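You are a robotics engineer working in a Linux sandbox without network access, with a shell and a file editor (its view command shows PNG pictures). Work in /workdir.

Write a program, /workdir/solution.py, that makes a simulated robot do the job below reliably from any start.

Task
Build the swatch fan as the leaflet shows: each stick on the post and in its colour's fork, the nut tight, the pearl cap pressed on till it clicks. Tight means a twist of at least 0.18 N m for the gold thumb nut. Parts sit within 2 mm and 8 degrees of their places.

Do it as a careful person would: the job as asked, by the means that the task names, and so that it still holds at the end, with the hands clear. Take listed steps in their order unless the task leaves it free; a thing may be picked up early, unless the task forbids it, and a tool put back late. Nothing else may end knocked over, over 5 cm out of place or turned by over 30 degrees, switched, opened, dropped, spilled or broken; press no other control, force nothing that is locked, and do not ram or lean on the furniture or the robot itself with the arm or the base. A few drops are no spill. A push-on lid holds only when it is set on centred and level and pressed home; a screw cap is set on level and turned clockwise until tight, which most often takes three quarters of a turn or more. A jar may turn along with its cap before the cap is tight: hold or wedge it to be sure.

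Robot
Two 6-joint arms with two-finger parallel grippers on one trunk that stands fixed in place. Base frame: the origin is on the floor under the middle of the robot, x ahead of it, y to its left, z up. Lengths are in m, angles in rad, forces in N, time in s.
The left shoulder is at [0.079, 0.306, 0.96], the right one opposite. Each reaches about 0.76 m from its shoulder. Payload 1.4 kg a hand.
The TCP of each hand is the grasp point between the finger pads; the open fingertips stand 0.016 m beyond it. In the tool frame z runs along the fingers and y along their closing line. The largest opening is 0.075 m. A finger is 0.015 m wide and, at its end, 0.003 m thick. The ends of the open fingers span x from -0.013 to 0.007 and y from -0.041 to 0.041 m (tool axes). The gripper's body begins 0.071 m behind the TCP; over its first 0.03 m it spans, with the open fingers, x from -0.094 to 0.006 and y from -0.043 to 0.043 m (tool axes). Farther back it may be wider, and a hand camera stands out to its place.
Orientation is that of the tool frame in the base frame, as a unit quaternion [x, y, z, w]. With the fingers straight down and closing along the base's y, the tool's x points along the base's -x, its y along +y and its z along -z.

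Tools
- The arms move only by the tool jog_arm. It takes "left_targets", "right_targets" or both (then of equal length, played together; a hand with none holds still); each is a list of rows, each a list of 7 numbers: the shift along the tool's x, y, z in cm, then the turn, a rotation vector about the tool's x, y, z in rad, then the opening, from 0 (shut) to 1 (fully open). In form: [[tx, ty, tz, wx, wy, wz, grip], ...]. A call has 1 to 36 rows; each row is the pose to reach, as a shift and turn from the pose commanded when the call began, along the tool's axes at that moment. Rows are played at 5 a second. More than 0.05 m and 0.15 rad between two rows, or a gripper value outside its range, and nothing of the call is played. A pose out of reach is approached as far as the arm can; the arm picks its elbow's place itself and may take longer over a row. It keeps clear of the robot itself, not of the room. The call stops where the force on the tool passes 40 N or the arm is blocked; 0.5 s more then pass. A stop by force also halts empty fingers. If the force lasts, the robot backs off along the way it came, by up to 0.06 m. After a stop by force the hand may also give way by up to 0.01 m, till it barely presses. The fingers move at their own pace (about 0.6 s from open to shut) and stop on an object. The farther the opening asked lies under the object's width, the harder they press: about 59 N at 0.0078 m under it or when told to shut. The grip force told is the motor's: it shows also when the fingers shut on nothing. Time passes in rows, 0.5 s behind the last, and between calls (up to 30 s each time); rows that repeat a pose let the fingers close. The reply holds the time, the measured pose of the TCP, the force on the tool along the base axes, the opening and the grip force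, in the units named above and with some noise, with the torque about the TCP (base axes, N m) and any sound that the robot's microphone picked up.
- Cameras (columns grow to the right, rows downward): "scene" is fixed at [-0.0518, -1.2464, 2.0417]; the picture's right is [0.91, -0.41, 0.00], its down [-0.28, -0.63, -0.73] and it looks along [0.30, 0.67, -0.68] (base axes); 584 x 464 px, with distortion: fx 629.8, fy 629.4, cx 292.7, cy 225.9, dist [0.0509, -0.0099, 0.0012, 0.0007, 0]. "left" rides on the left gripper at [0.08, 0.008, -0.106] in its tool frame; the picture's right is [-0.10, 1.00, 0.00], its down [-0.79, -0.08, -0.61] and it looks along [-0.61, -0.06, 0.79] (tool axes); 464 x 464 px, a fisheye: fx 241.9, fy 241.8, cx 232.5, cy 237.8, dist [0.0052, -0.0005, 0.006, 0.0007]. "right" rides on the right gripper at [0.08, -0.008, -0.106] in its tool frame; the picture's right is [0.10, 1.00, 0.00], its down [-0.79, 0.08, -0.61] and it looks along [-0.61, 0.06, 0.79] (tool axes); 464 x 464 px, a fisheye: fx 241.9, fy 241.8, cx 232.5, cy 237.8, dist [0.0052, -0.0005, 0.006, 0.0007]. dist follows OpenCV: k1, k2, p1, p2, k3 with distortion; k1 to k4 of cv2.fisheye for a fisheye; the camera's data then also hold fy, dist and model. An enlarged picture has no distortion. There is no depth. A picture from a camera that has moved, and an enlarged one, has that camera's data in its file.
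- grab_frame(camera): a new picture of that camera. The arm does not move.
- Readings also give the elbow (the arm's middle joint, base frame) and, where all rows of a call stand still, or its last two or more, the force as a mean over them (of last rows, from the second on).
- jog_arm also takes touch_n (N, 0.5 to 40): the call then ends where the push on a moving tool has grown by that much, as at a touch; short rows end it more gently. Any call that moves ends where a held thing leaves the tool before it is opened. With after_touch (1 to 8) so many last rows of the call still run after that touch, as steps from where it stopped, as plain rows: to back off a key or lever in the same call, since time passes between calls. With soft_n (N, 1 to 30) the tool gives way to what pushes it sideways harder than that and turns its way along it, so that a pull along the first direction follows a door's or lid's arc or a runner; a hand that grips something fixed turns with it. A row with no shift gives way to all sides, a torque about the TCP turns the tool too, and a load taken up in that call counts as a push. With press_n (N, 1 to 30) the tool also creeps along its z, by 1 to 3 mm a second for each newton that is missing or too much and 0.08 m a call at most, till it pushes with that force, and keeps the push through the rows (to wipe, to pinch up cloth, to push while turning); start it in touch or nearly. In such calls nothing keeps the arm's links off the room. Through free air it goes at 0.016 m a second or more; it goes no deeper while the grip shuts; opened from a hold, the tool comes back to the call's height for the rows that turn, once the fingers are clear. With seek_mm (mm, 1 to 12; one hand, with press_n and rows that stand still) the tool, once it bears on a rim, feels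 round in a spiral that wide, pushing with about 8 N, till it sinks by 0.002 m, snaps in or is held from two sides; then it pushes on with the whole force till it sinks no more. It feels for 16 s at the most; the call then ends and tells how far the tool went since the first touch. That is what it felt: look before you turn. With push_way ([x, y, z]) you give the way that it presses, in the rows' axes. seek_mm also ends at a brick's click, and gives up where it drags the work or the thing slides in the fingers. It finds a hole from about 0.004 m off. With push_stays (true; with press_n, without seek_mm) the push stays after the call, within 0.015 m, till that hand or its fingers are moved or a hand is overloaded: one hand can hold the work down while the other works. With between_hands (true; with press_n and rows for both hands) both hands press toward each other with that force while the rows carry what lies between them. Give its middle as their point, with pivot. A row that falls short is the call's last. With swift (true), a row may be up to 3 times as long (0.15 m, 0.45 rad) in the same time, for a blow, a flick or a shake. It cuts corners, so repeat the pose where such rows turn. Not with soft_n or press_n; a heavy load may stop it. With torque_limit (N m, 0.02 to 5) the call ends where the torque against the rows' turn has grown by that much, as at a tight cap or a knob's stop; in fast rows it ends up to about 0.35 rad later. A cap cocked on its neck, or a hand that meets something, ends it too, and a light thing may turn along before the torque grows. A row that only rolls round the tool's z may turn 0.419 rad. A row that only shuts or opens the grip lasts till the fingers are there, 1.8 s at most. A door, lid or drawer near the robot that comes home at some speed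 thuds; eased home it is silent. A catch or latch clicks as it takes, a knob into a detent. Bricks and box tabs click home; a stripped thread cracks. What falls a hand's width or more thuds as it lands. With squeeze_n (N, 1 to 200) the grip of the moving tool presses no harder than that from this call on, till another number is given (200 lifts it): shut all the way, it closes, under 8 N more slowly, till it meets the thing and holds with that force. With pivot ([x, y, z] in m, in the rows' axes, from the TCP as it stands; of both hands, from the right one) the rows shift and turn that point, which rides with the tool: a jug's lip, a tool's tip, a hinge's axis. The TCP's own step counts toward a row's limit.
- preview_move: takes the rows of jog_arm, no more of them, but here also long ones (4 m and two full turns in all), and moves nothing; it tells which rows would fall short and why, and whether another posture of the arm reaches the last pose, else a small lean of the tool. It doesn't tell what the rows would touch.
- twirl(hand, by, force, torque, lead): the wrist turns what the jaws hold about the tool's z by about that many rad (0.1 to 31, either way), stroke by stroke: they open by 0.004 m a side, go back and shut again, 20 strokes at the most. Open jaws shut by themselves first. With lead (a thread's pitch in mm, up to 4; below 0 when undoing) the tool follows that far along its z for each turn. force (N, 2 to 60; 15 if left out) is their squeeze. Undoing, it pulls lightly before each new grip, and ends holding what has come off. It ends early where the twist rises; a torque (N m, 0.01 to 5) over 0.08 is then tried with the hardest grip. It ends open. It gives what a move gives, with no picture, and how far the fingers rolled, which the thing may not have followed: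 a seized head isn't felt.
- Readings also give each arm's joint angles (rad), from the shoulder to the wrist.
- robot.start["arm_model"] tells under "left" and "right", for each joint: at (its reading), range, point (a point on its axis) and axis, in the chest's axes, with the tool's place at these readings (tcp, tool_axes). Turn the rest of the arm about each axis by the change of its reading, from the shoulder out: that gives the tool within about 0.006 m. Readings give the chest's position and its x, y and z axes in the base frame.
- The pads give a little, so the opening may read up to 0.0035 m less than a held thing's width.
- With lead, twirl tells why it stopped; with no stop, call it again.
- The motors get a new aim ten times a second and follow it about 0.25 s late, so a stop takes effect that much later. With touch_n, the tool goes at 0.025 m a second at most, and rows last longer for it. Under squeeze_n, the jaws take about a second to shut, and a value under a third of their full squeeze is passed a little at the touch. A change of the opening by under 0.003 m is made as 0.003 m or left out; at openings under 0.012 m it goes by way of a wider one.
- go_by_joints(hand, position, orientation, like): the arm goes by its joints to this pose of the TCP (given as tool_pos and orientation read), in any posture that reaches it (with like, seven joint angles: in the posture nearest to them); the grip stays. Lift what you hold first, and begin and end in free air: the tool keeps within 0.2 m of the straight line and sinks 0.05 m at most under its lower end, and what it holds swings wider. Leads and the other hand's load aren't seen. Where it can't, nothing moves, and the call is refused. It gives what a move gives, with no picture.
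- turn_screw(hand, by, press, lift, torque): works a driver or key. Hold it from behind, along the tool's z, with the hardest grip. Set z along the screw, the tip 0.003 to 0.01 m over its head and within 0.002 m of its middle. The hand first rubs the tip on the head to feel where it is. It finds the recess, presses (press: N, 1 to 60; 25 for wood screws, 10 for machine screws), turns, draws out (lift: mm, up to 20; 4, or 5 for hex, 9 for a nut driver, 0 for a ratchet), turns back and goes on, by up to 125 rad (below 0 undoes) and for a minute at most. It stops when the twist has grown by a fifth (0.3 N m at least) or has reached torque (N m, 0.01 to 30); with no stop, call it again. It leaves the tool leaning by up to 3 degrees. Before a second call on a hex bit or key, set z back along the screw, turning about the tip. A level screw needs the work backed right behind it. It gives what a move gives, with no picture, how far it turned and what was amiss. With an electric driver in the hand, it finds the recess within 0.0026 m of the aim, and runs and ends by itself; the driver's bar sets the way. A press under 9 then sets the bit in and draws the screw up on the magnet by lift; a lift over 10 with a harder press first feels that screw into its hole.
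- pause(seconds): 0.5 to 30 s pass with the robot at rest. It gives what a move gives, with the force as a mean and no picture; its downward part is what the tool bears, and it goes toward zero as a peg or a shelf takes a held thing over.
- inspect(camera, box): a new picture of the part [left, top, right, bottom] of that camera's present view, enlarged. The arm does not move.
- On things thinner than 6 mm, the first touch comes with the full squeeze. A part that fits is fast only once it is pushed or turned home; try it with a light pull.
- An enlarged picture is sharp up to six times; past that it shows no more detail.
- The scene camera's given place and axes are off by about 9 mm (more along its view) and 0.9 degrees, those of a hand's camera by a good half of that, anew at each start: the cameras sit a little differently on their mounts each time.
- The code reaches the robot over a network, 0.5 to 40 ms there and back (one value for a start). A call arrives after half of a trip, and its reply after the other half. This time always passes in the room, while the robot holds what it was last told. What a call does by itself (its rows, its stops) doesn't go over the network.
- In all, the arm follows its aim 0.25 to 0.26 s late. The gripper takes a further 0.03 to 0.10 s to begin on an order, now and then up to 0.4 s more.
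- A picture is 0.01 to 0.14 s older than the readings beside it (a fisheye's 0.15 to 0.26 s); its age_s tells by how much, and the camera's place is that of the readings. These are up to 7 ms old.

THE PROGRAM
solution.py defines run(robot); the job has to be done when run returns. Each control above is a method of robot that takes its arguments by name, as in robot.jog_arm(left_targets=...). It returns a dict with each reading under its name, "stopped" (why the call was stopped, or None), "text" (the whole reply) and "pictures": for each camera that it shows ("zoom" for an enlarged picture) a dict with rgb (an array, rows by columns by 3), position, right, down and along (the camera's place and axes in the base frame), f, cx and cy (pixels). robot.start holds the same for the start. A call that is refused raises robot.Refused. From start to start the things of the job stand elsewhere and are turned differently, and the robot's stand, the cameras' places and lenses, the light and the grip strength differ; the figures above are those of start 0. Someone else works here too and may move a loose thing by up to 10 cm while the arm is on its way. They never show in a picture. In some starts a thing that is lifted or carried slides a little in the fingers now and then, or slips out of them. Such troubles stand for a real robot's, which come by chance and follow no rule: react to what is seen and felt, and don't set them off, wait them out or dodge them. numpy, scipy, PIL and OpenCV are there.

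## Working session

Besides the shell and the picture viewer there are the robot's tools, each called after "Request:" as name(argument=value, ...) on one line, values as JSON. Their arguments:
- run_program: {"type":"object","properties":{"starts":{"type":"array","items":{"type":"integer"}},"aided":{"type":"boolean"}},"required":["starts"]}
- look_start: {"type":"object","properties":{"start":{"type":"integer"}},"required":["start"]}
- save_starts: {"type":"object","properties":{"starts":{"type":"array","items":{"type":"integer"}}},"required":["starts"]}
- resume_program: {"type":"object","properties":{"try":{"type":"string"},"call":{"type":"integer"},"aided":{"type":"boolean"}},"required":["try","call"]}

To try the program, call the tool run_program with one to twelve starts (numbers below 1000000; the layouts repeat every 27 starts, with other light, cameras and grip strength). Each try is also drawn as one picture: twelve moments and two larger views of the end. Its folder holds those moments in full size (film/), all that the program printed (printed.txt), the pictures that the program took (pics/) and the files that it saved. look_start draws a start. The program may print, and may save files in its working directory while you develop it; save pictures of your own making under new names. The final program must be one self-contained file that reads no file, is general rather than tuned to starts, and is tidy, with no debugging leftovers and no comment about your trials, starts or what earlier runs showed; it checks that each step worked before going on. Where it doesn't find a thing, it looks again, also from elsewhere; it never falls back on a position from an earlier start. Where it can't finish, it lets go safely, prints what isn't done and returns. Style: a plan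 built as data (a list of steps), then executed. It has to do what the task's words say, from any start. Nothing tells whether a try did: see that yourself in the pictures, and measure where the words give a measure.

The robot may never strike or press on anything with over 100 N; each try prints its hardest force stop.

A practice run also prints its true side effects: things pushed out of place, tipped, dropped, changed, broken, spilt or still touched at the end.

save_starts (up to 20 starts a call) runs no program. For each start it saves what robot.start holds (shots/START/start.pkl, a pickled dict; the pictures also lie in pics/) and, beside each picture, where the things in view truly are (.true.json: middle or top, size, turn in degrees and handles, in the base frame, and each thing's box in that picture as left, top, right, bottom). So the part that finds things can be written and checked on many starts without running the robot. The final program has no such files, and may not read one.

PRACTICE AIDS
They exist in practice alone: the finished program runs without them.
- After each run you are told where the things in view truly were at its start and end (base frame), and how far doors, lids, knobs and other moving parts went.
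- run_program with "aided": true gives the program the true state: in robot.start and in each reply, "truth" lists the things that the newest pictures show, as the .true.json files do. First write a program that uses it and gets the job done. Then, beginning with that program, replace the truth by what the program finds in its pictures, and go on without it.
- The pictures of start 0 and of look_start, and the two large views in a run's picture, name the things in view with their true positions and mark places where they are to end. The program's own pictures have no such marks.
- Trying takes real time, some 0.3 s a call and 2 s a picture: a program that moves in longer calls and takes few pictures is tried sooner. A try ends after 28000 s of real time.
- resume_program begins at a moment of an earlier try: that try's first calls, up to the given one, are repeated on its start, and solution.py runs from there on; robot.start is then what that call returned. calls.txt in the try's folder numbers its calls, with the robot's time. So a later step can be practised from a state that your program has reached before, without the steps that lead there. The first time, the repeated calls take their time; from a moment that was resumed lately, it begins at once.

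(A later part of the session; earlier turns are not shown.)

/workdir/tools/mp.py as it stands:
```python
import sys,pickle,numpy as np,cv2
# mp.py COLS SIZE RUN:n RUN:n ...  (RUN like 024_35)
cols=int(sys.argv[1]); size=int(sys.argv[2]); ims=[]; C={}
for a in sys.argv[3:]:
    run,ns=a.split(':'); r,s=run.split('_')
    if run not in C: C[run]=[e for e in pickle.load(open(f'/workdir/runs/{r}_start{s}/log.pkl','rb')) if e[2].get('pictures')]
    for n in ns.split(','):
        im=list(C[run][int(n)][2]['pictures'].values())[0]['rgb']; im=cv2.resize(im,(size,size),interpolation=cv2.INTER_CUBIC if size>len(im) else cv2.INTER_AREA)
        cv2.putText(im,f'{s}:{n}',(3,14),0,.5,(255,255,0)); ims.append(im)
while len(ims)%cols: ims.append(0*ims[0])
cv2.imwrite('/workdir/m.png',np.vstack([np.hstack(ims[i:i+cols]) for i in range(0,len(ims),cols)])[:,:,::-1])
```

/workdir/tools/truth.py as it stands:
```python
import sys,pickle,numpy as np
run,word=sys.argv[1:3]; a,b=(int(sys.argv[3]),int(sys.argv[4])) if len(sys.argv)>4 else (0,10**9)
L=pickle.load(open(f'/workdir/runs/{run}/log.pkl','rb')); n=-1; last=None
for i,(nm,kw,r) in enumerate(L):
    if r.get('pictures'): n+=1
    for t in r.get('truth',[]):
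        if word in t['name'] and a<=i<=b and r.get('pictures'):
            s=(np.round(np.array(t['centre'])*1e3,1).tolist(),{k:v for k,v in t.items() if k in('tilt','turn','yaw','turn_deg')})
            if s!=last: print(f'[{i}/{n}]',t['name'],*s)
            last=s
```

```bash
cd /workdir; cat src/60_job.py
```

```text
# ---------------------------------------------------------------- the job

PITCHES = np.arange(12, 37, 4) * DEG
TILTS = np.arange(-30, 46, 5) * DEG
UPRIGHT = 7 * DEG
TIGHT = 0.24
Load = namedtuple("Load", "arm place opening")


def stick_grip(pitch):
    """The tool's pose on a stick, in the stick's frame."""
    height = TIP * np.cos(pitch) + 7 * MM * np.sin(pitch) - 5.2 * MM
    return downward(np.stack([61 * MM - height * np.tan(pitch), 0 * height, height], -1), 0 * pitch, pitch)


def part_grip(part, pose, yaw, pitch):
    """The tool's pose on a turned part, the fingertips just clear of what it lies on."""
    grips = downward((0, 0, 0), yaw, pitch)
    aside = np.where(np.abs(pitch) > DEG, 2 * MM, 0)
    clear = pose[2, 3] - carry(pose, part.hull)[:, 2].min() - 1.5 * MM
    bite = np.minimum(part.bite, (clear - 5 * MM * np.abs(np.sin(pitch))) / np.cos(pitch))
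    middle = np.stack([aside, 0 * aside, TIP - bite], -1)
    grips[..., :3, 3] = pose[:3, 3] - np.einsum("...ij,...j->...i", grips[..., :3, :3], middle)
    return grips


def viewpoints(arm, target, yaws, pitches, distances, room=0.05):
    """The tool poses within reach from which the camera has the target in clear view, and their settings."""
    settings = grid(yaws, np.multiply(pitches, DEG), distances)
    sight = arm.mount[:3, 3] + np.outer(settings[:, 2], [-0.2, 0, 0.98])
    poses = downward(target, settings[:, 0], settings[:, 1]) @ frame(np.eye(3), -sight)
    fine = (arm.room(poses) > room) & (poses[:, 2, 3] > TRAVEL)
    return poses[fine], settings[fine]


def nearest_first(arm, poses):
    return poses[np.argsort(gap(arm.pose, poses) ** 2 @ [30, 30, 100, 1, 1, 1])] if len(poses) else poses


def gripped(pose):
    """A stick's pose in the hand after the fingers have closed and lined it up."""
    along = unit(pose[:3, 0] * [1, 0, 1])
    axes = np.array([along, [0, 1, 0], np.cross(along, [0, 1, 0])]).T
    return frame(axes, carry(pose, STICK_HELD) * [1, 0, 1]) @ shift(*-STICK_HELD)


def resting(view, fit):
    """A stick's pose from afar.  Depth is uncertain there, so a level one is taken to lie on its rails."""
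    middle = carry(fit.pose, STICK_MIDDLE)
    if abs(middle[2] - ON_RAILS + 4 * MM) > 10 * MM or tilt_of(fit.pose) > 5 * DEG:
        return fit.pose
    return turn("z", yaw_of(fit.pose), view.at_height(middle, ON_RAILS)) @ shift(*-STICK_MIDDLE)


class Job:
    def __init__(self, robot):
        self.robot = robot
        self.arms = [Arm(robot, "left"), Arm(robot, "right")]
        self.calibration = Calibration(self.arms)
        self.stand = None
        self.stand_key = 0
        self.laid = 0
        self.sticks = {}
        self.parts = {}
        self.surveys = []
        self.front = None
        self.obstacles = None
        self.load = None
        self.again = False
        self.dice = np.random.default_rng(0)

    def use(self, arm):
        """Gets the other arm out of this one's way."""
        for other in self.arms:
            if other is not arm:
                other.park()
        return arm

    def whims(self, count):
        """Small costs by chance, with which a step that has failed is done in another way."""
        return 0.3 * self.again * self.dice.random(count)

    # ------------------------------------------------------------ looking

    def survey(self, arm, number=0):
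        """A picture from high over the table; each number looks from elsewhere."""
        x, y, yaw, pitch = ((0.42, 0.24, -8, 20), (0.42, 0.1, -30, 20), (0.36, 0.36, 10, 12),
                            (0.47, 0.25, 0, 32), (0.33, 0.12, -20, 5))[number]
        if abs(y) < 0.2:
            self.use(arm)
        arm.travel(downward((x, y * arm.sign, TABLE + 0.205), yaw * DEG * arm.sign, pitch * DEG),
                   FULL_OPENING if arm.opening else None)
        return arm.look()

    def learn_hands(self):
        """Finds out where each camera sits on its hand, from the fingertips."""
        for arm in self.arms:
            best = None
            for yaw, pitch in ((20, 0), (-25, -5), (50, 5), (0, 15)):
                arm.travel(downward((0.3, 0.38 * arm.sign, TABLE + 0.19), yaw * DEG * arm.sign, pitch * DEG),
                           FULL_OPENING)
                view = arm.look(carry(arm.pose, (7 * MM, 0, 6 * MM)), 0.125)
                model = finger_model(view.width)
                pose = search(view, model, view.tool, nudges(span(14, 1.4), span(14, 1.4)), 1.2 * MM, False)[0]
                fit = refine([view], model, pose, spread(5, 5, 0.5, 0.5), 2 * MM, view.tool, False)
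                note('fingers', arm.side, fit.support, untwist(inv(view.tool) @ fit.pose) * [1e3, 1e3, 1e3, 57, 57, 57])
                if best is None or fit.support > best[1].support:
                    best = view, fit
                if fit.support > 0.93:
                    break
            view, fit = best
            if fit.support < 0.7:
                raise Trouble(f"the {arm.side} camera does not show the fingertips")
            arm.mount = inv(fit.pose) @ view.camera @ inv(view.aside)
            doubt = inv(fit.information + np.diag(spread(5, 5, 0.5, 0.5) ** -2)) + np.diag(spread(0.3, 0.3, 0, 0) ** 2)
            arm.mount_weight = np.linalg.cholesky(inv(doubt)).T
            self.surveys.append(self.survey(arm))
            self.surveys[-1].balance()

    def seek_stand(self, slack, views=()):
        """Looks for the stand all over the table."""
        def pictures():
            yield from views
            for number in (1, 0, 3, 4, 2):
                for arm in self.arms:
                    yield self.survey(arm, number)

        for view in pictures():
            fit = find_stand(view, self.laid, slack, [] if self.stand is None else [self.stand[:2, 3]])
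            if fit:
                self.saw_stand(view, fit)
                return
        raise Trouble("the stand is nowhere to be seen")

    def saw_stand(self, view, fit, steady=False):
        """Takes in a sighting of the stand; unless it is known to be steady, it may have moved."""
        key = ("stand", self.stand_key)
        if not steady:
            self.stand_key += 1
            key = ("stand", self.stand_key)
        self.calibration.add(view, fit, key, TABLE)
        self.stand = fit.pose

    def look_at_stand(self, arm):
        """Finds the stand afresh."""
        middle = self.stand[:3, 3]
        yaws = arm.chain.bearing(middle) + span(60, 20) * DEG
        for pose in nearest_first(arm, viewpoints(arm, middle, yaws, range(0, 41, 10), [0.23, 0.27, 0.31])[0])[:1]:
            self.use(arm).travel(pose)
        self.seek_stand((4, 1), [arm.look()])

    def calibrate(self):
        """Shows each arm the stand from several postures."""
        self.seek_stand((15, 3), self.surveys)
        for arm in self.arms:
            self.use(arm)
            middle = np.r_[self.stand[:2, 3], TABLE]
            yaws = arm.chain.bearing(middle) + span(100, 20) * DEG
            poses = viewpoints(arm, middle, yaws, range(-10, 41, 10), [0.24, 0.28, 0.33], 0.15)[0]
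            backs = carry(poses, [(-0.1, 0, -0.08)])[:, 0]
            poses = poses[(poses[:, 2, 3] > TRAVEL + 25 * MM) & (backs[:, 0] < middle[0] + 0.07)]
            if not len(poses):
                raise Trouble(f"the {arm.side} arm cannot get a view of the stand")
            joints = arm.solve(poses)[0]
            chosen = [norm(joints - arm.joints).argmin()]
            while len(chosen) < 7:
                chosen.append(norm((joints[:, None] - joints[chosen]) * [2, 2, 2, 2, 2, 1]).min(1).argmax())
            done = 0
            for index in chosen[:1] + sorted(chosen[1:]):
                arm.travel(poses[index])
                view = arm.look()
                self.surveys.append(view)
                expected = self.calibration.places[("stand", self.stand_key)]
                fit = fit_stand(view, expected, 0, 12, slack=(8, 2)) if done > 1 else None
                if not fit or not is_stand(fit, 0):
                    fit = find_stand(view, 0, (15, 3), [expected[:2, 3]])
                if fit:
                    off = untwist(inv(expected) @ fit.pose)
                    note('cal', arm.side, round(fit.support, 2), fit.count, off * [1e3, 1e3, 1e3, 57, 57, 57])
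                    self.saw_stand(view, fit, norm(off[:2]) < (12 if done > 1 else 45) * MM and abs(off[5]) < 9 * DEG)
                    self.calibration.solve()
                    done += 1
            if done < 3:
                raise Trouble(f"the {arm.side} camera does not show the stand")
        self.stand = self.calibration.places[("stand", self.stand_key)]
        note('errors', [np.degrees(a.errors[:6]).round(1) for a in self.arms], [a.errors[6:10] for a in self.arms], self.stand[:3, 3])

    def find_sticks(self):
        """Notes where the sticks lie, and what else is in the stand's way."""
        for number in range(10):
            found = find_stick(self.surveys[:2], number)
            if found:
                self.sticks[number] = resting(*found)
        self.front = table_front(self.surveys)
        self.obstacles = clutter(self.surveys, self.stand, self.front, 0)
        note('front', self.front)
        note('sticks', {k: (carry(p, [.057, 0, 0]).round(4).tolist(), round(yaw_of(p) / DEG)) for k, p in self.sticks.items()})

    def seek_stick(self, number, views=()):
        """Looks for a stick all over the table."""
        def pictures():
            yield from views
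            last = self.sticks.get(number)
            for survey in range(5):
                for arm in self.arms if last is None or last[1, 3] > 0 else self.arms[::-1]:
                    yield self.survey(self.use(arm), survey)

        for view in pictures():
            found = find_stick([view], number)
            if found:
                self.sticks[number] = resting(*found)
                return
        raise Trouble(f"the {NAMES[number]} stick is nowhere to be seen")

    # ------------------------------------------------------------ the stand

    def free_place(self, arms):
        """The place, near to these arms, to which the stand can slide without touching anything."""
        now = self.stand[:2, 3]
        places = grid(np.arange(max(self.front + STAND_RADIUS + 5 * MM, 0.385), 0.6, 0.006), span(0.18, 0.006))
        things = np.vstack([self.obstacles, [[9, 9]]])
        clear = cKDTree(things).query(now + np.linspace(0.2, 1, 9)[:, None, None] * (places - now))[0]
        cost = np.max([norm(places - arm.chain.points[0, :2]) for arm in arms], 0) + 0.1 * norm(places - now)
        cost += 3 * np.maximum(STAND_RADIUS + 28 * MM - clear[-1], 0)
        cost += 10 * np.maximum(STAND_RADIUS + 12 * MM - clear.min(0), 0)
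        return places[cost.argmin()]

    def stick_options(self, number):
        """The arms and pitches with which this stick can be picked up, and the room that they leave."""
        options = []
        for arm in self.arms:
            grips = self.sticks[number] @ stick_grip(PITCHES)
            room = np.minimum(arm.room(grips), arm.room(raised(grips, 55 * MM)) + 0.03)
            options += [(arm, pitch, left) for pitch, left in zip(PITCHES, room) if left > 0.04]
        return options

    @staticmethod
    def laying_room(arm, number, grip, stands):
        grips = stands @ seat(number) @ grip
        return np.minimum(arm.room(grips), arm.room(raised(grips, (68 - 2 * number) * MM)) + 0.03)

    def best_option(self, number, stands):
        """For each pose of the stand: the merit of the best way to lay this stick, and that way."""
        options = self.stick_options(number)
        if not options:
            raise Trouble(f"the {NAMES[number]} stick is out of reach")
        merits = np.array([np.minimum(self.laying_room(arm, number, stick_grip(pitch), stands), 0.3)
                           + min(room, 0.15) - 0.15 - 0.15 * (pitch - PITCHES[0]) for arm, pitch, room in options])
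        return merits.max(0), [options[i][:2] for i in merits.argmax(0)]

    def face_stand(self, numbers):
        """Slides and turns the stand so that the arms reach the forks of these sticks."""
        numbers = [number for number in numbers if number >= self.laid]
        for number in numbers:
            if number not in self.sticks:
                self.seek_stick(number)
        place = self.free_place(self.arms)
        if norm(place - self.stand[:2, 3]) < 20 * MM:
            place = self.stand[:2, 3]
        turns = span(175, 7) * DEG
        stands = turn("z", yaw_of(self.stand) + turns, (*place, TABLE))
        merits = np.minimum.accumulate([self.best_option(number, stands)[0] for number in numbers])
        merit = next((row for row in merits[::-1] if row.max() > 0.03), merits[0])
        merit = ndimage.minimum_filter1d(merit, 3, mode="wrap") + merit - 0.02 * np.abs(turns)
        note('face', place, round(yaw_of(stands[merit.argmax()]) / DEG), merits[:, merit.argmax()])
        self.move_stand(stands[merit.argmax()])

    def move_stand(self, goal):
        """Takes the stand by its post and slides it to the goal."""
        for _ in range(7):
            way = gap(self.stand, goal)
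            note('stand off', way[:2] * 1e3, round(way[5] / DEG))
            if norm(way[:2]) < 12 * MM and abs(way[5]) < 6 * DEG:
                return
            height = TABLE + COLLAR_TOP + STICK_THICK * self.laid + 5 * MM
            tries = grid(span(110, 10) * DEG, np.arange(0, 36, 7) * DEG, np.linspace(0, 1, 7))
            best = None
            for arm in self.arms:
                yaw, pitch, part = arm.chain.bearing(self.stand[:3, 3]) + tries[:, 0], tries[:, 1], tries[:, 2]
                lift = np.outer(TIP * np.cos(pitch) + 7 * MM * np.sin(pitch), [0, 0, 1])
                ends = [downward(np.r_[self.stand[:2, 3] + t * way[:2], height] + lift, yaw + t * part * way[5], pitch)
                        for t in np.linspace(0, 1, 5)]
                room = np.min([arm.room(pose) for pose in ends[::2] + [raised(pose, 60 * MM) for pose in ends]], 0)
                roll = arm.solve(ends[-1])[0][:, 5] - arm.solve(ends[0])[0][:, 5]
                merit = part * abs(way[5]) + np.minimum(room, 0.2) - 0.3 * pitch - self.whims(len(tries))
                merit[(room < 0.04) | (np.abs(roll) > part * abs(way[5]) + 1)] = -np.inf
                if best is None or merit.max() > best[0]:
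                    best = merit.max(), arm, ends[0][merit.argmax()], ends[-1][merit.argmax()], part[merit.argmax()]
            merit, arm, start, end, part = best
            if not np.isfinite(merit):
                raise Trouble("the stand is out of reach")
            self.use(arm).travel(raised(start, 65 * MM), 50 * MM)
            view = arm.look()
            fit = fit_stand(view, self.stand, self.laid, 12)
            if not is_stand(fit, self.laid) or norm(gap(self.stand, fit.pose)[:2]) > 12 * MM:
                self.look_at_stand(arm)
                continue
            start[:3, 3] += gap(self.stand, fit.pose)[:3]
            self.saw_stand(view, fit)
            arm.settle(start)
            arm.grip(0)
            if arm.width > 2 * MM:
                self.carry_stand(arm, end[:3, 3] - start[:3, 3], part * way[5])
            arm.grip(45 * MM)
            self.look_at_stand(arm)
        raise Trouble("the stand does not go where it should")

    def carry_stand(self, arm, way, angle):
        """Lifts the stand just clear of the table, shifts and turns it, and sets it down."""
        start, unloaded = arm.pose, arm.aimed
        way = np.r_[way[:2], 0]
        try:
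            arm.insist(start[:3, 3] + (0, 0, 7 * MM))
            note('lift', gap(start, arm.aimed)[:3] * 1e3, gap(start, arm.pose)[:3] * 1e3)
            count = int(max(norm(way) / 0.012, abs(angle) / 0.1)) + 1
            parts = np.arange(1, count + 1) / count
            path = arm.follow(turn("z", parts * angle, arm.aimed[:3, 3] + np.outer(parts, way)) @ frame(unloaded[:3, :3]))
            arm.go(path + path[-1:])
            arm.insist(start[:3, 3] + way + (0, 0, 6 * MM))
        finally:
            moved = gap(start, arm.pose)
            self.stand = turn("z", yaw_of(self.stand) + moved[5], self.stand[:3, 3] + (*moved[:2], 0))
            arm.move(frame(arm.aimed[:3, :3], unloaded[:3, 3] + (*moved[:2], 0)), step=4 * MM)

    # ------------------------------------------------------------ the sticks

    def pick_stick(self, number):
        """Picks the stick up; returns the arm that holds it and its pose in the hand."""
        if number not in self.sticks:
            self.seek_stick(number)
        for _ in range(5):
            merit, option = self.best_option(number, self.stand[None])
            if merit[0] < 0:
                self.face_stand(range(number, 5 if number < 5 else 10))
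                continue
            (arm, pitch), known = option[0], self.sticks[number]
            under = self.stand if norm(gap(self.stand, known)[:2]) < 15 * MM else None
            opening, least = (32 * MM, 0.66) if under is None else (20 * MM, 0.5)
            self.use(arm).travel(raised(known @ stick_grip(pitch), 45 * MM), opening)
            view = arm.look()
            fit = fit_stick(view, number, known, 8, (3, 1), under)
            note('hover', number, arm.side, round(pitch / DEG), round(fit.support, 2), untwist(inv(known) @ fit.pose) * [1e3, 1e3, 1e3, 57, 57, 57], 'z', fit.pose[2, 3])
            if not (is_stick(fit, least) and has_colour(view, number, fit.pose)):
                self.seek_stick(number, [view])
                continue
            self.sticks[number] = fit.pose
            if under is None and abs(fit.pose[2, 3] - ON_RAILS) < 7 * MM and tilt_of(fit.pose) < 2.5 * DEG:
                self.calibration.add(view, fit, len(self.calibration.sightings), ON_RAILS)
            for _ in range(3):
                arm.settle(fit.pose @ stick_grip(pitch))
                view = arm.look()
                fit = fit_stick(view, number, fit.pose, 3, (1, 0.5), under)
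                off = carry(inv(fit.pose), view.tool[:3, 3]) - stick_grip(pitch)[:3, 3]
                note('  at grip', round(fit.support, 2), off * 1e3, 'z', fit.pose[2, 3])
                if not is_stick(fit, least) or (np.abs(off) < np.array([2.5, 2, 1.5]) * MM).all():
                    break
            if not is_stick(fit, least):
                arm.rise()
                continue
            arm.grip(0)
            if abs(arm.width - STICK_WIDE + MM) < 3 * MM:
                self.load = Load(arm, arm.aimed, opening)
                del self.sticks[number]
                arm.move(raised(arm.aimed, 15 * MM), step=6 * MM)
                return arm, gripped(inv(view.tool) @ fit.pose)
            note('  width', arm.width)
            arm.grip(opening)
            arm.rise()
        raise Trouble(f"the {NAMES[number]} stick could not be picked up")

    def see_both(self, arm, number, held, reach):
        """One picture of the held stick and the stand.  Returns the stick's pose in the hand and from its seat."""
        if arm.width < 6 * MM:
            raise Trouble(f"the {NAMES[number]} stick slipped out of the fingers")
        view = arm.look()
        stick = follow_stick(view, number, view.tool @ held, self.stand)
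        stand = fit_stand(view, self.stand, self.laid, reach, stick.pose)
        if not is_stand(stand, self.laid):
            stand = find_stand(view, self.laid, (1.5, 0.3), [self.stand[:2, 3]], stick.pose)
        note('    see', round(stick.support, 2), stick.count, stand and round(stand.support, 2), stand and stand.count, 'hand', untwist(inv(view.tool @ held) @ stick.pose) * [1e3, 1e3, 1e3, 57, 57, 57], 'stand', stand and untwist(inv(self.stand) @ stand.pose) * [1e3, 1e3, 1e3, 57, 57, 57])
        if stick.support < 0.35:
            raise Trouble(f"the {NAMES[number]} stick is not seen in the hand")
        if not stand or (not reach and norm(gap(self.stand, stand.pose)[:3]) > 8 * MM):
            raise Trouble("the stand is not where it was")
        self.stand = stand.pose
        if stick.support > 0.6:
            held = held @ twist(untwist(inv(view.tool @ held) @ stick.pose) * [1, 1, 1, 0, 1, 1])
        return held, inv(stand.pose @ seat(number)) @ view.tool @ held

    def lay_stick(self, number):
        """Threads the stick on the post and lowers it into its fork, looking before each narrow place."""
        arm, held = self.pick_stick(number)
        pin, sleeve = np.array([PIN_TOP, SLEEVE_TOP]) - COLLAR_TOP - STICK_THICK * number
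        lead = np.zeros(3)

        def tool(height):
            return self.stand @ raised(seat(number), height) @ shift(*lead) @ inv(held)

        for _ in range(3):
            arm.travel(tool(pin + 14 * MM))
            held, lying = self.see_both(arm, number, held, 8)
            if norm(lying[:2, 3]) < 15 * MM:
                break
        stages = [(pin + 4 * MM, 1.8 * MM), (max(sleeve, PRONG) + 3 * MM, 0.8 * MM)]
        stages += [(sleeve - 6 * MM, 3 * MM)] * int(sleeve > PRONG + 12 * MM)
        stages += [(PRONG + 2.5 * MM, 1.0 * MM)] * int(sleeve > PRONG + 4 * MM)
        stages += [(-1.5 * MM, 2 * MM)]
        stage = caught = tries = setbacks = 0
        for _ in range(24):
            height, tolerance = stages[stage]
            if stage == 2 and not tries:
                arm.rub(tool(sleeve - 2.5 * MM), (4 if self.again else 2.5) * MM * (self.stand @ seat(number))[:3, 0])
            (arm.settle if height > 0 else arm.ease)(tool(height), step=6 * MM)
            held, lying = self.see_both(arm, number, held, 0)
            ring, fork = carry(lying, STICK_BEARS) - STICK_BEARS - (0, 0, max(height, 0))
            note('  stage', round(height * 1e3, 1), 'ring', ring * 1e3, 'fork', fork * 1e3, 'F', arm.reply[arm.side + '_ft_force'])
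            tries += 1
            if stage > 1 and max(ring[2], fork[2]) > (3 + 0.3 * setbacks) * MM:
                lead = np.clip(lead - np.array([ring[0], (ring[1] + fork[1]) / 2, 0]) / 2, -2 * MM, 2 * MM)
                stage, caught, tries, setbacks = stage - 1, stage, 0, setbacks + 1
                continue
            lead = lead * (stage < caught)
            if tries > 2 or max(norm((ring - lead)[:2]), abs(fork[1] - lead[1])) < tolerance:
                stage, tries = stage + 1, 0
                if stage == len(stages):
                    break
        else:
            raise Trouble(f"the {NAMES[number]} stick does not go down into its fork")
        arm.move(tool(0.5 * MM), 17 * MM)
        self.load = None
        arm.move(raised(arm.aimed, 20 * MM), step=8 * MM)
        self.check_stick(arm, number)

    def check_stick(self, arm, number):
        """Looks at the laid stick from aside, whence a ring that has caught on the sleeve shows."""
        place, views = self.stand @ seat(number), []
        for side in (55, -55, 80, -80, 40, -40, 0):
            yaw = yaw_of(place) + side * DEG
            views += list(viewpoints(arm, place[:3, 3], [yaw], [30, 20, 40, 10], [0.18, 0.2, 0.23])[0][:1])
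        for pose in (views + [arm.aimed])[:4]:
            arm.travel(pose)
            view = arm.look()
            stand = fit_stand(view, self.stand, self.laid, 8, place)
            if not is_stand(stand, self.laid):
                stand = find_stand(view, self.laid, (1.5, 0.3), [self.stand[:2, 3]], place)
            if not stand:
                continue
            self.stand, place = stand.pose, stand.pose @ seat(number)
            stick = follow_stick(view, number, place, stand.pose)
            off = carry(stick.pose, STICK_BEARS) - carry(place, STICK_BEARS)
            ring, fork = norm(np.cross(off, unit(view.eye - carry(place, STICK_BEARS))))
            note('laid', number, round(stick.support, 2), stick.count, round(stand.support, 2), has_colour(view, number, stick.pose), ring * 1e3, fork * 1e3, norm(off) * 1e3, 'az', round(wrap(yaw_of(pose) + np.pi - yaw_of(place)) / DEG), 180 - round(tilt_of(pose) / DEG), 't', arm.reply['time'])
            if stick.support > 0.5 and has_colour(view, number, stick.pose):
                self.sticks[number] = stick.pose
                if ring < 1.6 * MM and fork < 2.6 * MM and norm(off).max() < 8 * MM:
                    self.saw_stand(view, stand)
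                    self.calibration.solve(2)
                    self.laid += 1
                    return
        self.sticks.setdefault(number, place)
        raise Trouble(f"the {NAMES[number]} stick is not seen to lie in its fork")
```

```bash
cd /workdir; sed 's/np.float64//g' runs/029_start118/out.txt | sed -n '/DONE bring the stand/,/DONE lay the red/p' | cut -c1-190 | head -120
```

```text
[55/20] DONE bring the stand within reach
[57/21] hover 0 left 12 1 [-0.85 -0.06 -0.21  0.02  0.11  1.07] z 0.7618
[59/22]   at grip 0.99 [-0.82 -0.37 -1.69] z 0.7619
[61/23]   at grip 0.98 [ 0.2   0.24 -0.18] z 0.7619
[66/24]     see 1 83 0.97 180 hand [-0.1  -0.03  0.09 -0.   -0.05 -0.  ] stand [-0.7   0.5  -0.32 -0.16  0.4   0.04]
[68/25]     see 1 82 0.97 175 hand [ 0.01  0.    0.01 -0.    0.02  0.  ] stand [-0.15  0.07  0.24 -0.04 -0.01  0.03]
[68/25]   stage 58 ring [ 0.81 -0.19  0.07] fork [ 0.81 -0.3   0.15] F [-0.9, 0.2, -0.5]
[69/25]    >> jog_arm stopped in row 10 (left hand): the held thing left the tool; the commanded pose is now the measured one stopped in row 10 (left hand): the held thing left the tool; the
[70/25] TROUBLE the left arm was stopped: stopped in row 10 (left hand): the held thing left the tool; the commanded pose is now the measured one
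[81/28] hover 0 left 12 0.75 [-1.69 -1.4  -0.39 -0.01  0.22 -3.94] z 0.7845
[83/29]   at grip 0.68 [-0.29  0.31 -0.56] z 0.7845
[84/29]   width 0
[88/30] hover 0 left 12 0.74 [ 0.87 -0.22  0.02 -0.    0.19  0.27] z 0.7845
[90/31]   at grip 0.68 [0.97 0.3  0.02] z 0.7845
[91/31]   width 0
[95/32] hover 0 left 12 0.77 [-0.63  0.34 -0.73 -0.01  0.23 -0.26] z 0.7838
[97/33]   at grip 0.65 [-1.11  0.95 -1.45] z 0.7838
[98/33]   width 0
[102/34] hover 0 left 12 0.79 [ 1.52 -0.28 -0.69  0.01  0.26 -0.03] z 0.783
[104/35]   at grip 0.69 [ 1.12 -0.24  0.38] z 0.7829
[105/35]   width 0
[109/36] hover 0 left 12 0.77 [-1.29  0.32  0.38 -0.02  0.21  0.08] z 0.7834
[111/37]   at grip 0.68 [ 0.63  0.24 -0.42] z 0.7834
[112/37]   width 0
[114/37] TROUBLE the red stick could not be picked up
[118/39] hover 0 left 12 0.77 [ 0.74 -0.25  0.88  0.05  0.18 -0.  ] z 0.7843
[120/40]   at grip 0.69 [0.25 0.02 0.16] z 0.7842
[121/40]   width 0
[125/41] hover 0 left 12 0.76 [-1.13  1.06 -0.32  0.04  0.22 -0.09] z 0.784
[127/42]   at grip 0.67 [-0.02  0.05  0.47] z 0.7838
[128/42]   width 0
[132/43] hover 0 left 12 0.78 [ 0.76 -0.91  0.12  0.04  0.22 -0.07] z 0.7841
[134/44]   at grip 0.7 [1.81 0.13 0.16] z 0.7839
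[135/44]   width 0
[139/45] hover 0 left 12 0.76 [-0.76  0.26  0.67  0.03  0.17  0.02] z 0.7848
[141/46]   at grip 0.69 [ 0.39 -0.22  0.71] z 0.7844
[142/46]   width 0
[146/47] hover 0 left 12 0.77 [-0.39 -0.01  0.14 -0.04  0.23 -0.15] z 0.785
[148/48]   at grip 0.75 [ 0.96 -0.96  1.11] z 0.7849
[149/48]   width 0
[151/48] TROUBLE the red stick could not be picked up
[157/50] hover 0 left 12 0.78 [ 0.63  0.06 -0.44  0.    0.27 -0.  ] z 0.7845
[159/51]   at grip 0.76 [-0.05 -0.09  0.52] z 0.7844
[160/51]   width 0
[164/52] hover 0 left 12 0.8 [ 0.09 -0.36 -0.49 -0.01  0.23  0.13] z 0.784
[166/53]   at grip 0.74 [ 0.01 -0.96  1.55] z 0.784
[168/54]   at grip 0.75 [ 1.4  -0.74 -0.43] z 0.7842
[169/54]   width 0
[173/55] hover 0 left 12 0.8 [-0.87 -0.01  0.63 -0.    0.25 -0.81] z 0.7847
[175/56]   at grip 0.79 [-0.25 -0.15 -0.07] z 0.7844
[176/56]   width 0
[180/57] hover 0 left 12 0.8 [ 0.53 -0.03  0.21 -0.01  0.26  0.16] z 0.7849
[182/58]   at grip 0.77 [0.96 0.23 0.19] z 0.7846
[183/58]   width 0
[187/59] hover 0 left 12 0.78 [ 0.09  0.25 -0.37 -0.03  0.24  0.11] z 0.7845
[189/60]   at grip 0.81 [ 0.71 -0.39 -0.34] z 0.7844
[191/60]    >> jog_arm stopped in row 2 (left hand): the held thing left the tool; the commanded pose is now the measured one stopped in row 2 (left hand): the held thing left the tool; the 
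[192/60] TROUBLE the left arm was stopped: stopped in row 2 (left hand): the held thing left the tool; the commanded pose is now the measured one
[201/63] hover 0 left 12 1 [-2.03  0.31  2.92 -0.    0.11 -0.78] z 0.7649
[203/64]   at grip 0.98 [0.64 0.11 0.02] z 0.7651
[208/65]     see 1 83 0.97 181 hand [-0.05 -0.19  0.07 -0.01  0.06  0.14] stand [-1.47 -0.27 -0.44  0.06  0.05  0.07]
[210/66]     see 1 83 0.97 176 hand [-0.04  0.06  0.12 -0.01  0.05 -0.07] stand [-0.03  0.46  0.25  0.06  0.    0.04]
[210/66]   stage 58 ring [-0.43  0.42 -1.38] fork [-0.43 -0.05 -1.41] F [2.2, -0.3, -0.1]
[212/67]     see 1 77 0.98 172 hand [-0.04  0.02  0.1  -0.01  0.06  0.01] stand [-0.09 -0.54 -0.1  -0.13  0.    0.02]
[212/67]   stage 25 ring [ 1.11 -0.1   0.76] fork [ 1.11 -0.24  0.72] F [-2.1, 1.4, 0.1]
[214/68]     see 1 77 0.97 170 hand [-0.05  0.02  0.1  -0.01  0.05 -0.02] stand [ 1.11 -0.09  0.06  0.1   0.02 -0.08]
[214/68]   stage 25 ring [1.2  0.12 0.15] fork [ 1.2   0.27 -0.11] F [-0.1, 0.4, -0.7]
[216/69]     see 1 76 0.97 171 hand [ 0.04  0.01  0.02 -0.01  0.04 -0.01] stand [-0.57  0.01 -0.11 -0.01  0.01  0.04]
[216/69]   stage 25 ring [-0.08  0.67  0.16] fork [-0.08  0.51 -0.22] F [0.2, -0.2, 0.4]
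[219/70]     see 1 65 0.97 170 hand [-0.12  0.01  0.11 -0.01  0.01 -0.02] stand [-0.39  0.13  0.01 -0.01  0.02  0.08]
[219/70]   stage 16 ring [-0.71  0.66  0.57] fork [-0.71  0.18  0.25] F [-0.5, 0.9, 0.4]
[221/71]     see 1 60 0.97 167 hand [-0.05  0.03  0.11 -0.    0.04 -0.02] stand [ 0.18 -0.18  0.06 -0.03  0.02 -0.04]
[221/71]   stage 7.5 ring [-0.4   0.23  0.55] fork [-0.4   0.03  0.05] F [0.4, 0.4, -0.3]
[223/72]     see 1 54 0.97 167 hand [ 0.05 -0.02  0.01 -0.    0.03  0.06] stand [-0.22  0.15 -0.22  0.03  0.02  0.  ]
[223/72]   stage -1.5 ring [-0.37  0.05  1.45] fork [-0.37 -0.27  0.67] F [-1.3, 0.6, 0.6]
[228/73] laid 0 1 73 0.93 True 0.3626 0.441 [0.41 0.46] az -55 30 t 387
[228/73] DONE lay the red stick
```

```bash
cd /workdir; python3 tools/truth.py 029_start118 "red swatch" 60 205 | cut -c1-220 | awk 'NR<8 || NR%4==0'; python3 tools/mp.py 3 460 029_118:25,26,28,29,60,63
```

```text
[61/23] red swatch stick [479.0, 368.0, 762.0] {'yaw': -106.0, 'tilt': 0}
[66/24] red swatch stick [397.0, 155.0, 833.0] {'yaw': -21.0, 'tilt': 0}
[68/25] red swatch stick [398.0, 155.0, 821.0] {'yaw': -21.0, 'tilt': 0}
[76/26] red swatch stick [397.0, 156.0, 773.0] {'yaw': -20.0, 'tilt': 13}
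[173/55] red swatch stick [398.0, 155.0, 773.0] {'yaw': -21.0, 'tilt': 13}
[197/61] red swatch stick [396.0, 154.0, 764.0] {'yaw': -21.0, 'tilt': 0}
```

```bash
cd /workdir; cat src/40_models.py
```

```text
# ---------------------------------------------------------------- the kit

NAMES = ["red", "orange", "yellow", "green", "teal", "blue", "purple", "pink", "white", "black"]
COLOURS = np.array([[175, 30, 45], [222, 108, 40], [212, 182, 35], [55, 147, 65], [40, 142, 135],
                    [45, 82, 175], [105, 46, 150], [213, 112, 153], [212, 212, 212], [30, 30, 33]], float)
WHITE = np.full(3, 205.0)
PLATE = np.array([92.0, 92.0, 102.0])
BRIGHTER = np.array([50.0, 55.0, 65.0])

STAND_RADIUS = 102 * MM
PLATE_TOP = 10 * MM
COLLAR_TOP = 22 * MM
SLEEVE_TOP, SLEEVE_RADIUS = 44 * MM, 5.4 * MM
PIN_TOP, PIN_RADIUS = 76 * MM, 2.5 * MM
THREAD_TOP = 57 * MM
PRONG = 5 * MM
FORKS = (189 - 22 * np.arange(10)) * DEG
STICK_THICK = 2 * MM
STICK_WIDE = 11 * MM
STICK_ENDS = (-10 * MM, 124 * MM)
STICK_MIDDLE = np.array([57, 0, 0]) * MM
STICK_HELD = np.array([61, 0, 0]) * MM
STICK_BEARS = np.array([(0, 0, 0), (91, 0, 0)]) * MM
ON_RAILS = TABLE + 22 * MM
BOARD_TOP = TABLE + 8 * MM


def seat(number):
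    """A stick's place on the stand.  Its frame is on its top, amid the ring, with x toward the nail."""
    return turn("z", FORKS[number], (0, 0, COLLAR_TOP + STICK_THICK * (number + 1)))


def finger_model(width):
    """The outline of both fingers' ends, in the tool's frame."""
    dark, pad, parts = np.full(3, -70.0), width / 2 / MM, []
    for side in (-1, 1):
        parts.append(straight((7, side * (pad + 3.1), 14), (7, side * (pad + 6.2), -6), 14, (0, side, 0), dark))
        parts.append(straight((7, side * (pad + 1.3), 15.9), (7, side * (pad + 2.2), 15.9), 4, (0, 0, 1), dark, 2))
    return lambda eye: np.vstack(parts)


def stick_edges(number, eye, contrast=BRIGHTER):
    """A stick's outline and stripe."""
    ring, hole = circle((0, 0, 0), 9.6 * MM, 32, contrast), circle((0, 0, 0), 5.8 * MM, 20, contrast)
    hole[:, 3:6] *= -1
    parts = [ring[ring[:, 3] < 0.7], hole]
    plain = NAMES[number] == "white"
    for side in (-1, 1):
        end = 92 if plain else 27
        parts.append(straight((12, side * 5.5, 0), (end, side * 5.5, 0), (end - 7) // 3, (0, side, 0), contrast))
    outline = np.vstack(parts)
    sight = unit(eye - outline[:, :3])
    wall = (sight * outline[:, 3:6]).sum(1)
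    outline[wall > 0, 2] -= STICK_THICK * 0.6
    outline[:, 12] *= np.where(wall > 0.25, 0.3, 1)
    parts = [outline]
    if not plain:
        paint = COLOURS[number] - WHITE
        parts += [straight((33, side * 4.1, 0), (91, side * 4.1, 0), 16, (0, side, 0), paint, 0.6) for side in (-1, 1)]
        parts += [straight((x, -2.5, 0), (x, 2.5, 0), 5, (way, 0, 0), paint) for x, way in ((30, -1), (93.3, 1))]
    return np.vstack(parts)


def behind_stick(points, eye, pose):
    return behind(points, eye, pose, STICK_ENDS, 7.5 * MM) | behind(points, eye, pose, (-11 * MM, 11 * MM), 11 * MM)


def behind_post(points, eye):
    """Which points, given on the stand, its post hides from the eye."""
    way = eye - points
    nearest = -(points * way)[:, :2].sum(1) / (way[:, :2] ** 2).sum(1)
    hidden = np.zeros(len(points), bool)
    for radius, top in ((SLEEVE_RADIUS, SLEEVE_TOP), (PIN_RADIUS, PIN_TOP)):
        part = np.clip(nearest, 0, np.maximum((top - points[:, 2]) / way[:, 2], 0))
        hidden |= (points[:, 2] < top) & (norm((points + part[:, None] * way)[:, :2]) < radius + 0.5 * MM)
    return hidden


def stick_over_stand(number, on_stand):
    """A stick with this pose on the stand, where it may show against anything, less what the post hides."""
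    def model(eye):
        found = stick_edges(number, eye, 0)
        return found[~behind_post(carry(on_stand, found[:, :3]), carry(on_stand, eye))]

    return model


def stick_blobs(number):
    """A stick as a coarse search sees it: a bar with a ring."""
    ring = circle((0, 0, 0), 10.5 * MM, 16, BRIGHTER)
    parts = [ring[ring[:, 3] < 0.7], circle((0, 0, 0), 5.5 * MM, 8, -BRIGHTER)]
    paint = BRIGHTER if NAMES[number] == "white" else COLOURS[number] - 0.7 * GREY
    for side in (-1, 1):
        parts.append(straight((13, side * 5.5, 0), (26, side * 5.5, 0), 3, (0, side, 0), BRIGHTER))
        parts.append(straight((36, side * 5, 0), (88, side * 5, 0), 8, (0, side, 0), paint))
    if NAMES[number] != "white":
        parts.append(straight((30, -2, 0), (30, 2, 0), 4, (-1, 0, 0), COLOURS[number] - WHITE))
    return lambda eye: np.vstack(parts)


def plate_edges():
    """The dots and the lettering."""
    top, ink = PLATE_TOP / MM, WHITE - PLATE
    parts = [circle(72 * MM * heading(angle) + (0, 0, PLATE_TOP), 5 * MM, 14, colour - PLATE)
             for angle, colour in zip(FORKS, COLOURS)]
    for x, way in ((-38.8, -1), (-36.9, 1), (-32.2, -1), (-27.2, 1), (-23.7, -1), (17.6, 1), (21.5, -1)):
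        parts.append(straight((x, -61, top), (x, -63, top), 3, (way, 0, 0), ink))
    for x in (-34.5, -6, 19, 28, 35.5):
        for y, way in ((-57.7, 1), (-66.3, -1)):
            parts.append(straight((x - 1, y, top), (x + 1, y, top), 2, (0, way, 0), ink))
    return np.vstack(parts)


def stand_model(laid, held=None, coarse=False):
    """The stand with so many sticks on it; held is the pose, on the stand, of a stick that hides some of it."""
    rim = circle((0, 0, PLATE_TOP - 1.5 * MM), STAND_RADIUS + 0.2 * MM, 100, PLATE - GREY, 0.6)
    bare = np.vstack([plate_edges()[:140] if coarse else plate_edges(), rim])
    covers = [seat(number) for number in range(laid)] + ([] if held is None else [held])

    def model(eye):
        parts = [bare]
        for number in range(laid):
            part = placed(seat(number), stick_blobs(number)(eye) if coarse
                          else stick_edges(number, carry(inv(seat(number)), eye)))
            part[:, 12] *= 0.5 if coarse else 0.05
            parts.append(part[norm(part[:, :2]) > 28 * MM])
        found = np.vstack(parts)
        hidden = ((eye - found[:, :3])[:, :2] * found[:, 3:5]).sum(1) > 20 * MM
        hidden &= norm(found[:, :2]) > STAND_RADIUS - MM
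        hidden |= behind_post(found[:, :3], eye)
        for pose in covers:
            hidden |= behind_stick(found[:, :3], eye, pose)
        for number in range(10):
            for drop in (-2 * MM, 5 * MM, 11 * MM):
                hidden |= (found[:, 2] < COLLAR_TOP) & behind(
                    found[:, :3], eye, raised(seat(number), -drop), (85 * MM, 98 * MM), 11 * MM)
        return found[~hidden]

    return model


def likeness(image, colour):
    """How much each pixel has this colour, whatever the shade that it lies in."""
    seen, wanted = np.log(image + 12), np.log(np.asarray(colour) + 12)
    tint, wanted_tint = seen - seen.mean(-1, keepdims=True), wanted - wanted.mean()
    light = seen.mean(-1) - wanted.mean()
    strength = norm(wanted_tint)
    if strength < 0.15:
        lit = (light + 0.9) / 0.2 if wanted.mean() > 5 else (0.65 - light) / 0.3
        return np.clip(lit, 0, 1) * np.exp(-(norm(tint) / 0.25) ** 2)
    along = tint @ wanted_tint / strength ** 2
    across = norm(tint - along[..., None] * wanted_tint)
    return np.clip((along - 0.45) / 0.25, 0, 1) * np.exp(-(across / (0.08 + 0.17 * strength)) ** 2 - light ** 2)


def pale_lines(image, cells):
    """How much each pixel belongs to something white that is narrower than so many cells."""
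    light = np.log(image.min(-1) + 12).astype(np.float32)
    proud = cv2.morphologyEx(light, cv2.MORPH_TOPHAT, cv2.getStructuringElement(cv2.MORPH_ELLIPSE, (cells, cells)))
    return np.clip((proud - 0.05) / 0.15, 0, 1) * likeness(image, WHITE)


WORK_X, WORK_Y = (0.26, 0.76), (-0.62, 0.62)


def stand_guesses(view):
    """Places in the picture that hold a grey disc of the stand's size, darker and bluer than what is around it."""
    area = Area(WORK_X, WORK_Y, 5 * MM)
    image, shown = view.plan_view(area, TABLE + PLATE_TOP)
    light = blur(np.log(image + 12), 0.8)
    pale = np.where(shown, 2 * light[..., 0] - light[..., 2], np.nan)
    ways = heading(np.arange(0, 360, 15) * DEG)[:, :2] / area.cell
    inside, outside = (np.array([ndimage.shift(pale, -radius * way, order=0, cval=np.nan) for way in ways])
                       for radius in (STAND_RADIUS - 10 * MM, STAND_RADIUS + 11 * MM))
    steps = np.clip((outside - inside) / 0.3, -0.5, 1)
    rim = np.nansum(steps, 0) / np.maximum(np.isfinite(steps).sum(0), 14)
    grey = np.exp(-((light.mean(-1) - np.log(PLATE[0] + 12)) / 0.4) ** 2 - (light.std(-1) / 0.14) ** 2)
    disc = np.hypot(*area.kernel_points(0.095)) < 0.095
    score = rim * (1 + correlate(grey * shown, disc) / np.maximum(correlate(shown, disc), 0.6 * disc.sum())) / 2
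    return [place for place, cell in area.peaks(score, 3, 0.05) if score[cell] > 0.25]


def stick_guesses(view, number, count=5):
    """Poses in the picture that look like this stick, best first, with their scores."""
    area = Area(WORK_X, (max(view.eye[1] - 0.33, WORK_Y[0]), min(view.eye[1] + 0.33, WORK_Y[1])), 2.5 * MM)
    image, shown = view.plan_view(area, ON_RAILS - 5 * MM)
    white = pale_lines(image, 9) * shown
    paint = white if NAMES[number] == "white" else likeness(image, COLOURS[number]) * shown
    xs, ys = area.kernel_points(0.075)
    angles, scores = np.arange(0, 360, 6) * DEG, []
    for angle in angles:
        along = xs * np.cos(angle) + ys * np.sin(angle) + STICK_MIDDLE[0]
        across = np.abs(ys * np.cos(angle) - xs * np.sin(angle))
        ring = np.hypot(along, across)
        stripe, flank = ((along > 0.033) & (along < 0.12) & (across >= a) & (across < b)
                         for a, b in ((0, 0.004), (0.01, 0.016)))
        neck = ((ring > 0.0065) & (ring < 0.0095)) | ((along > 0.007) & (along < 0.027) & (across < 0.004))
        beside = (ring < 0.004) | ((along > -0.016) & (along < 0.027) & (ring > 0.013) & (across < 0.016)
                                   & ((across > 0.009) | (along < 0)))
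        painted = correlate(paint, stripe / stripe.sum() - flank / flank.sum())
        ringed = correlate(white, neck / neck.sum() - beside / beside.sum())
        scores.append(np.maximum(painted, 0) * (0.25 + np.clip(ringed, -0.2, 0.75)))
    scores = np.array(scores)
    return [(turn("z", angles[scores[:, i, j].argmax()], (*place, ON_RAILS - 5 * MM)) @ shift(*-STICK_MIDDLE),
             scores[:, i, j].max()) for place, (i, j) in area.peaks(scores.max(0), count, 0.025)]


def fit_stand(view, pose, laid, reach, held=None, slack=(1.5, 0.3)):
    """The stand, sought up to so many mm from a pose; slack is the doubt in height (mm) and level (degrees)."""
    def model(coarse):
        return stand_model(laid, None if held is None else inv(pose) @ held, coarse)

    pose = levelled(pose, TABLE)
    if reach > 3:
        heights = span(2 * slack[0], 6) if slack[0] > 3 else [0]
        for offsets, depth in ((nudges(span(reach, max(2, reach / 6)), heights, span(0.7 * reach, 2)), 3 * MM),
                               (nudges(span(3, 1), span(3, 3), span(2, 1)), 2 * MM),
                               (nudges(span(1, 1), [0], np.add.outer(span(44, 22), span(1, 1)).ravel()), 2 * MM)):
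            pose = search(view, model(True), pose, offsets, depth, most=200)[0]
    return refine([view], model(False), pose, spread(10, *slack, 6), 2.5 * MM, levelled(pose, TABLE))


def find_stand(view, laid, slack, near=(), held=None):
    """The stand anywhere in the picture, or None; near holds likely places."""
    for place in [*near, *stand_guesses(view)]:
        offsets = nudges(span(20, 4), span(slack[0], 12), np.arange(0, 360, 4))
        pose = search(view, stand_model(laid, coarse=True), shift(*place, TABLE), offsets, 3 * MM)[0]
        fit = fit_stand(view, pose, laid, 10, held, slack)
        if is_stand(fit, laid):
            return fit
    return None


def is_stand(fit, laid):
    return fit.support > 0.68 - 0.016 * laid and fit.count > 55


def fit_stick(view, number, pose, reach, slack=(2, 1), stand=None):
    """A stick, sought up to so many mm from a pose; slack is the doubt in height (mm) and level (degrees)."""
    expected = pose
    if reach > 2:
        heights = span(1.5 * slack[0], 5)
        middle = shift(*STICK_MIDDLE)
        for offsets, depth in ((nudges(span(reach, 2), heights, span(min(reach, 12), 2)), 2.2 * MM),
                               (nudges(span(2, 1), span(slack[0] / 2, 2.5), span(2, 1)), 1.5 * MM)):
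            pose = search(view, stick_blobs(number), pose, untwist(middle @ twist(offsets) @ inv(middle)), depth)[0]
        expected = raised(pose, expected[2, 3] - pose[2, 3])
    model = partial(stick_edges, number) if stand is None else stick_over_stand(number, inv(stand) @ pose)
    return refine([view], model, pose, spread(10, *slack, 8), 1.8 * MM, expected)


def follow_stick(view, number, pose, stand):
    """A held stick: about where it is thought to be, unless it clearly has swung or slid in the fingers."""
    model = stick_over_stand(number, inv(stand) @ pose)
    fit = refine([view], model, pose, spread(2, 0.5, 0.3, 2), 1.8 * MM)
    swings = turn("y", np.array([-7, -3.5, 3.5, 7]) * DEG, STICK_HELD) @ shift(*-STICK_HELD)
    others = [refine([view], model, pose @ swing, spread(2, 1.2, 1.2, 2), 1.8 * MM) for swing in swings]
    if fit.support < 0.72:
        others += [fit_stick(view, number, pose, 4, (2, 4), stand), fit_stick(view, number, pose, 16, (6, 8), stand)]
    return max([fit] + [other for other in others if is_stick(other, count=20)],
               key=lambda one: agreement(view, model, one.pose) + 0.12 * (one is fit))


def hue(colour, white):
    """A colour as it compares with a white in the same light."""
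    light = np.log(colour + 12) - np.log(white + 12)
    mean = light.mean(-1, keepdims=True)
    return np.concatenate([(light - mean) / np.hypot(norm(light - mean), 0.25)[..., None], 0.7 * mean], -1)


def has_colour(view, number, pose):
    """Whether a stick's stripe is more like this stick's than like any other's."""
    colours = []
    for xs in (np.arange(34, 70, 2), np.arange(13, 27, 2)):
        points = carry(pose, grid(xs, [-1, 0, 1], [0]) * MM)
        points = points[view.sees(points)]
        if len(points) < 6:
            return False
        colours.append(np.median(sample(view.image, view.pixels(points)), 0))
    return norm(hue(COLOURS, WHITE) - hue(*colours)).argmin() == number


def is_stick(fit, support=0.66, count=40):
    return fit.support > support and fit.count > count


def find_stick(views, number):
    """This stick anywhere in the pictures: the view and the fit, or None."""
    guesses = [(score, view, pose) for view in views for pose, score in stick_guesses(view, number) if score > 0.1]
    found = []
    for score, view, pose in sorted(guesses, key=lambda guess: -guess[0]):
        fit = fit_stick(view, number, pose, 10, (12, 3))
        if is_stick(fit) and has_colour(view, number, fit.pose) and (NAMES[number] != "white" or fit.support > 0.84):
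            found.append((view, fit))
            if fit.support > 0.84 and fit.count > 70:
                return view, fit
    return max(found, key=lambda pair: pair[1].support * pair[1].count ** 0.3, default=None)


def table_front(views):
    """The x of the table's front edge."""
    area = Area((0.15, 0.42), (-0.2, 0.2), 3 * MM)
    steps, seen = 0, 0
    for view in views:
        image, shown = view.plan_view(area, TABLE)
        shown = ndimage.binary_erosion(shown, iterations=3, border_value=1)
        steps = steps + shown * ndimage.gaussian_filter1d(np.log(image[..., 0] + 12), 2, axis=0, order=1)
        seen = seen + shown
    return area.xs[np.median(steps / np.maximum(seen, 1), axis=1).argmax()]


def clutter(views, stand, front, laid):
    """The points of the table, but for the stand, on which something lies."""
    area = Area((front + 0.02, 0.8), (-0.45, 0.45), 3 * MM)
    points = area.points(TABLE + 4 * MM)
    seen, bare = np.zeros(points.shape[:2]), np.zeros(points.shape[:2])
    for view in views:
        image, shown = view.plan_view(area, TABLE + 4 * MM)
        wide = 0.13 if laid else 0.112
        for height, radius in ((0, 0.116), (0.025, wide), (0.047, wide), (0.065, 0.015), (0.08, 0.015)):
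            crossing = points + (view.eye - points) * height / (view.eye[2] - TABLE)
            shown &= norm(crossing[..., :2] - stand[:2, 3]) > radius
        light = blur(np.log(image + 12), 0.8)
        tinted = norm(light - light.mean(-1, keepdims=True)) > 0.13
        rough = np.abs(light.mean(-1) - blur(light.mean(-1), 3)) > 0.085
        shown = ndimage.binary_erosion(shown, iterations=2)
        seen += shown
        bare += shown & ~ndimage.binary_dilation(tinted | rough)
    covered = ndimage.binary_opening(bare < 0.25 * seen, np.ones((4, 4)))
    return points[ndimage.binary_erosion(covered)][:, :2]
```

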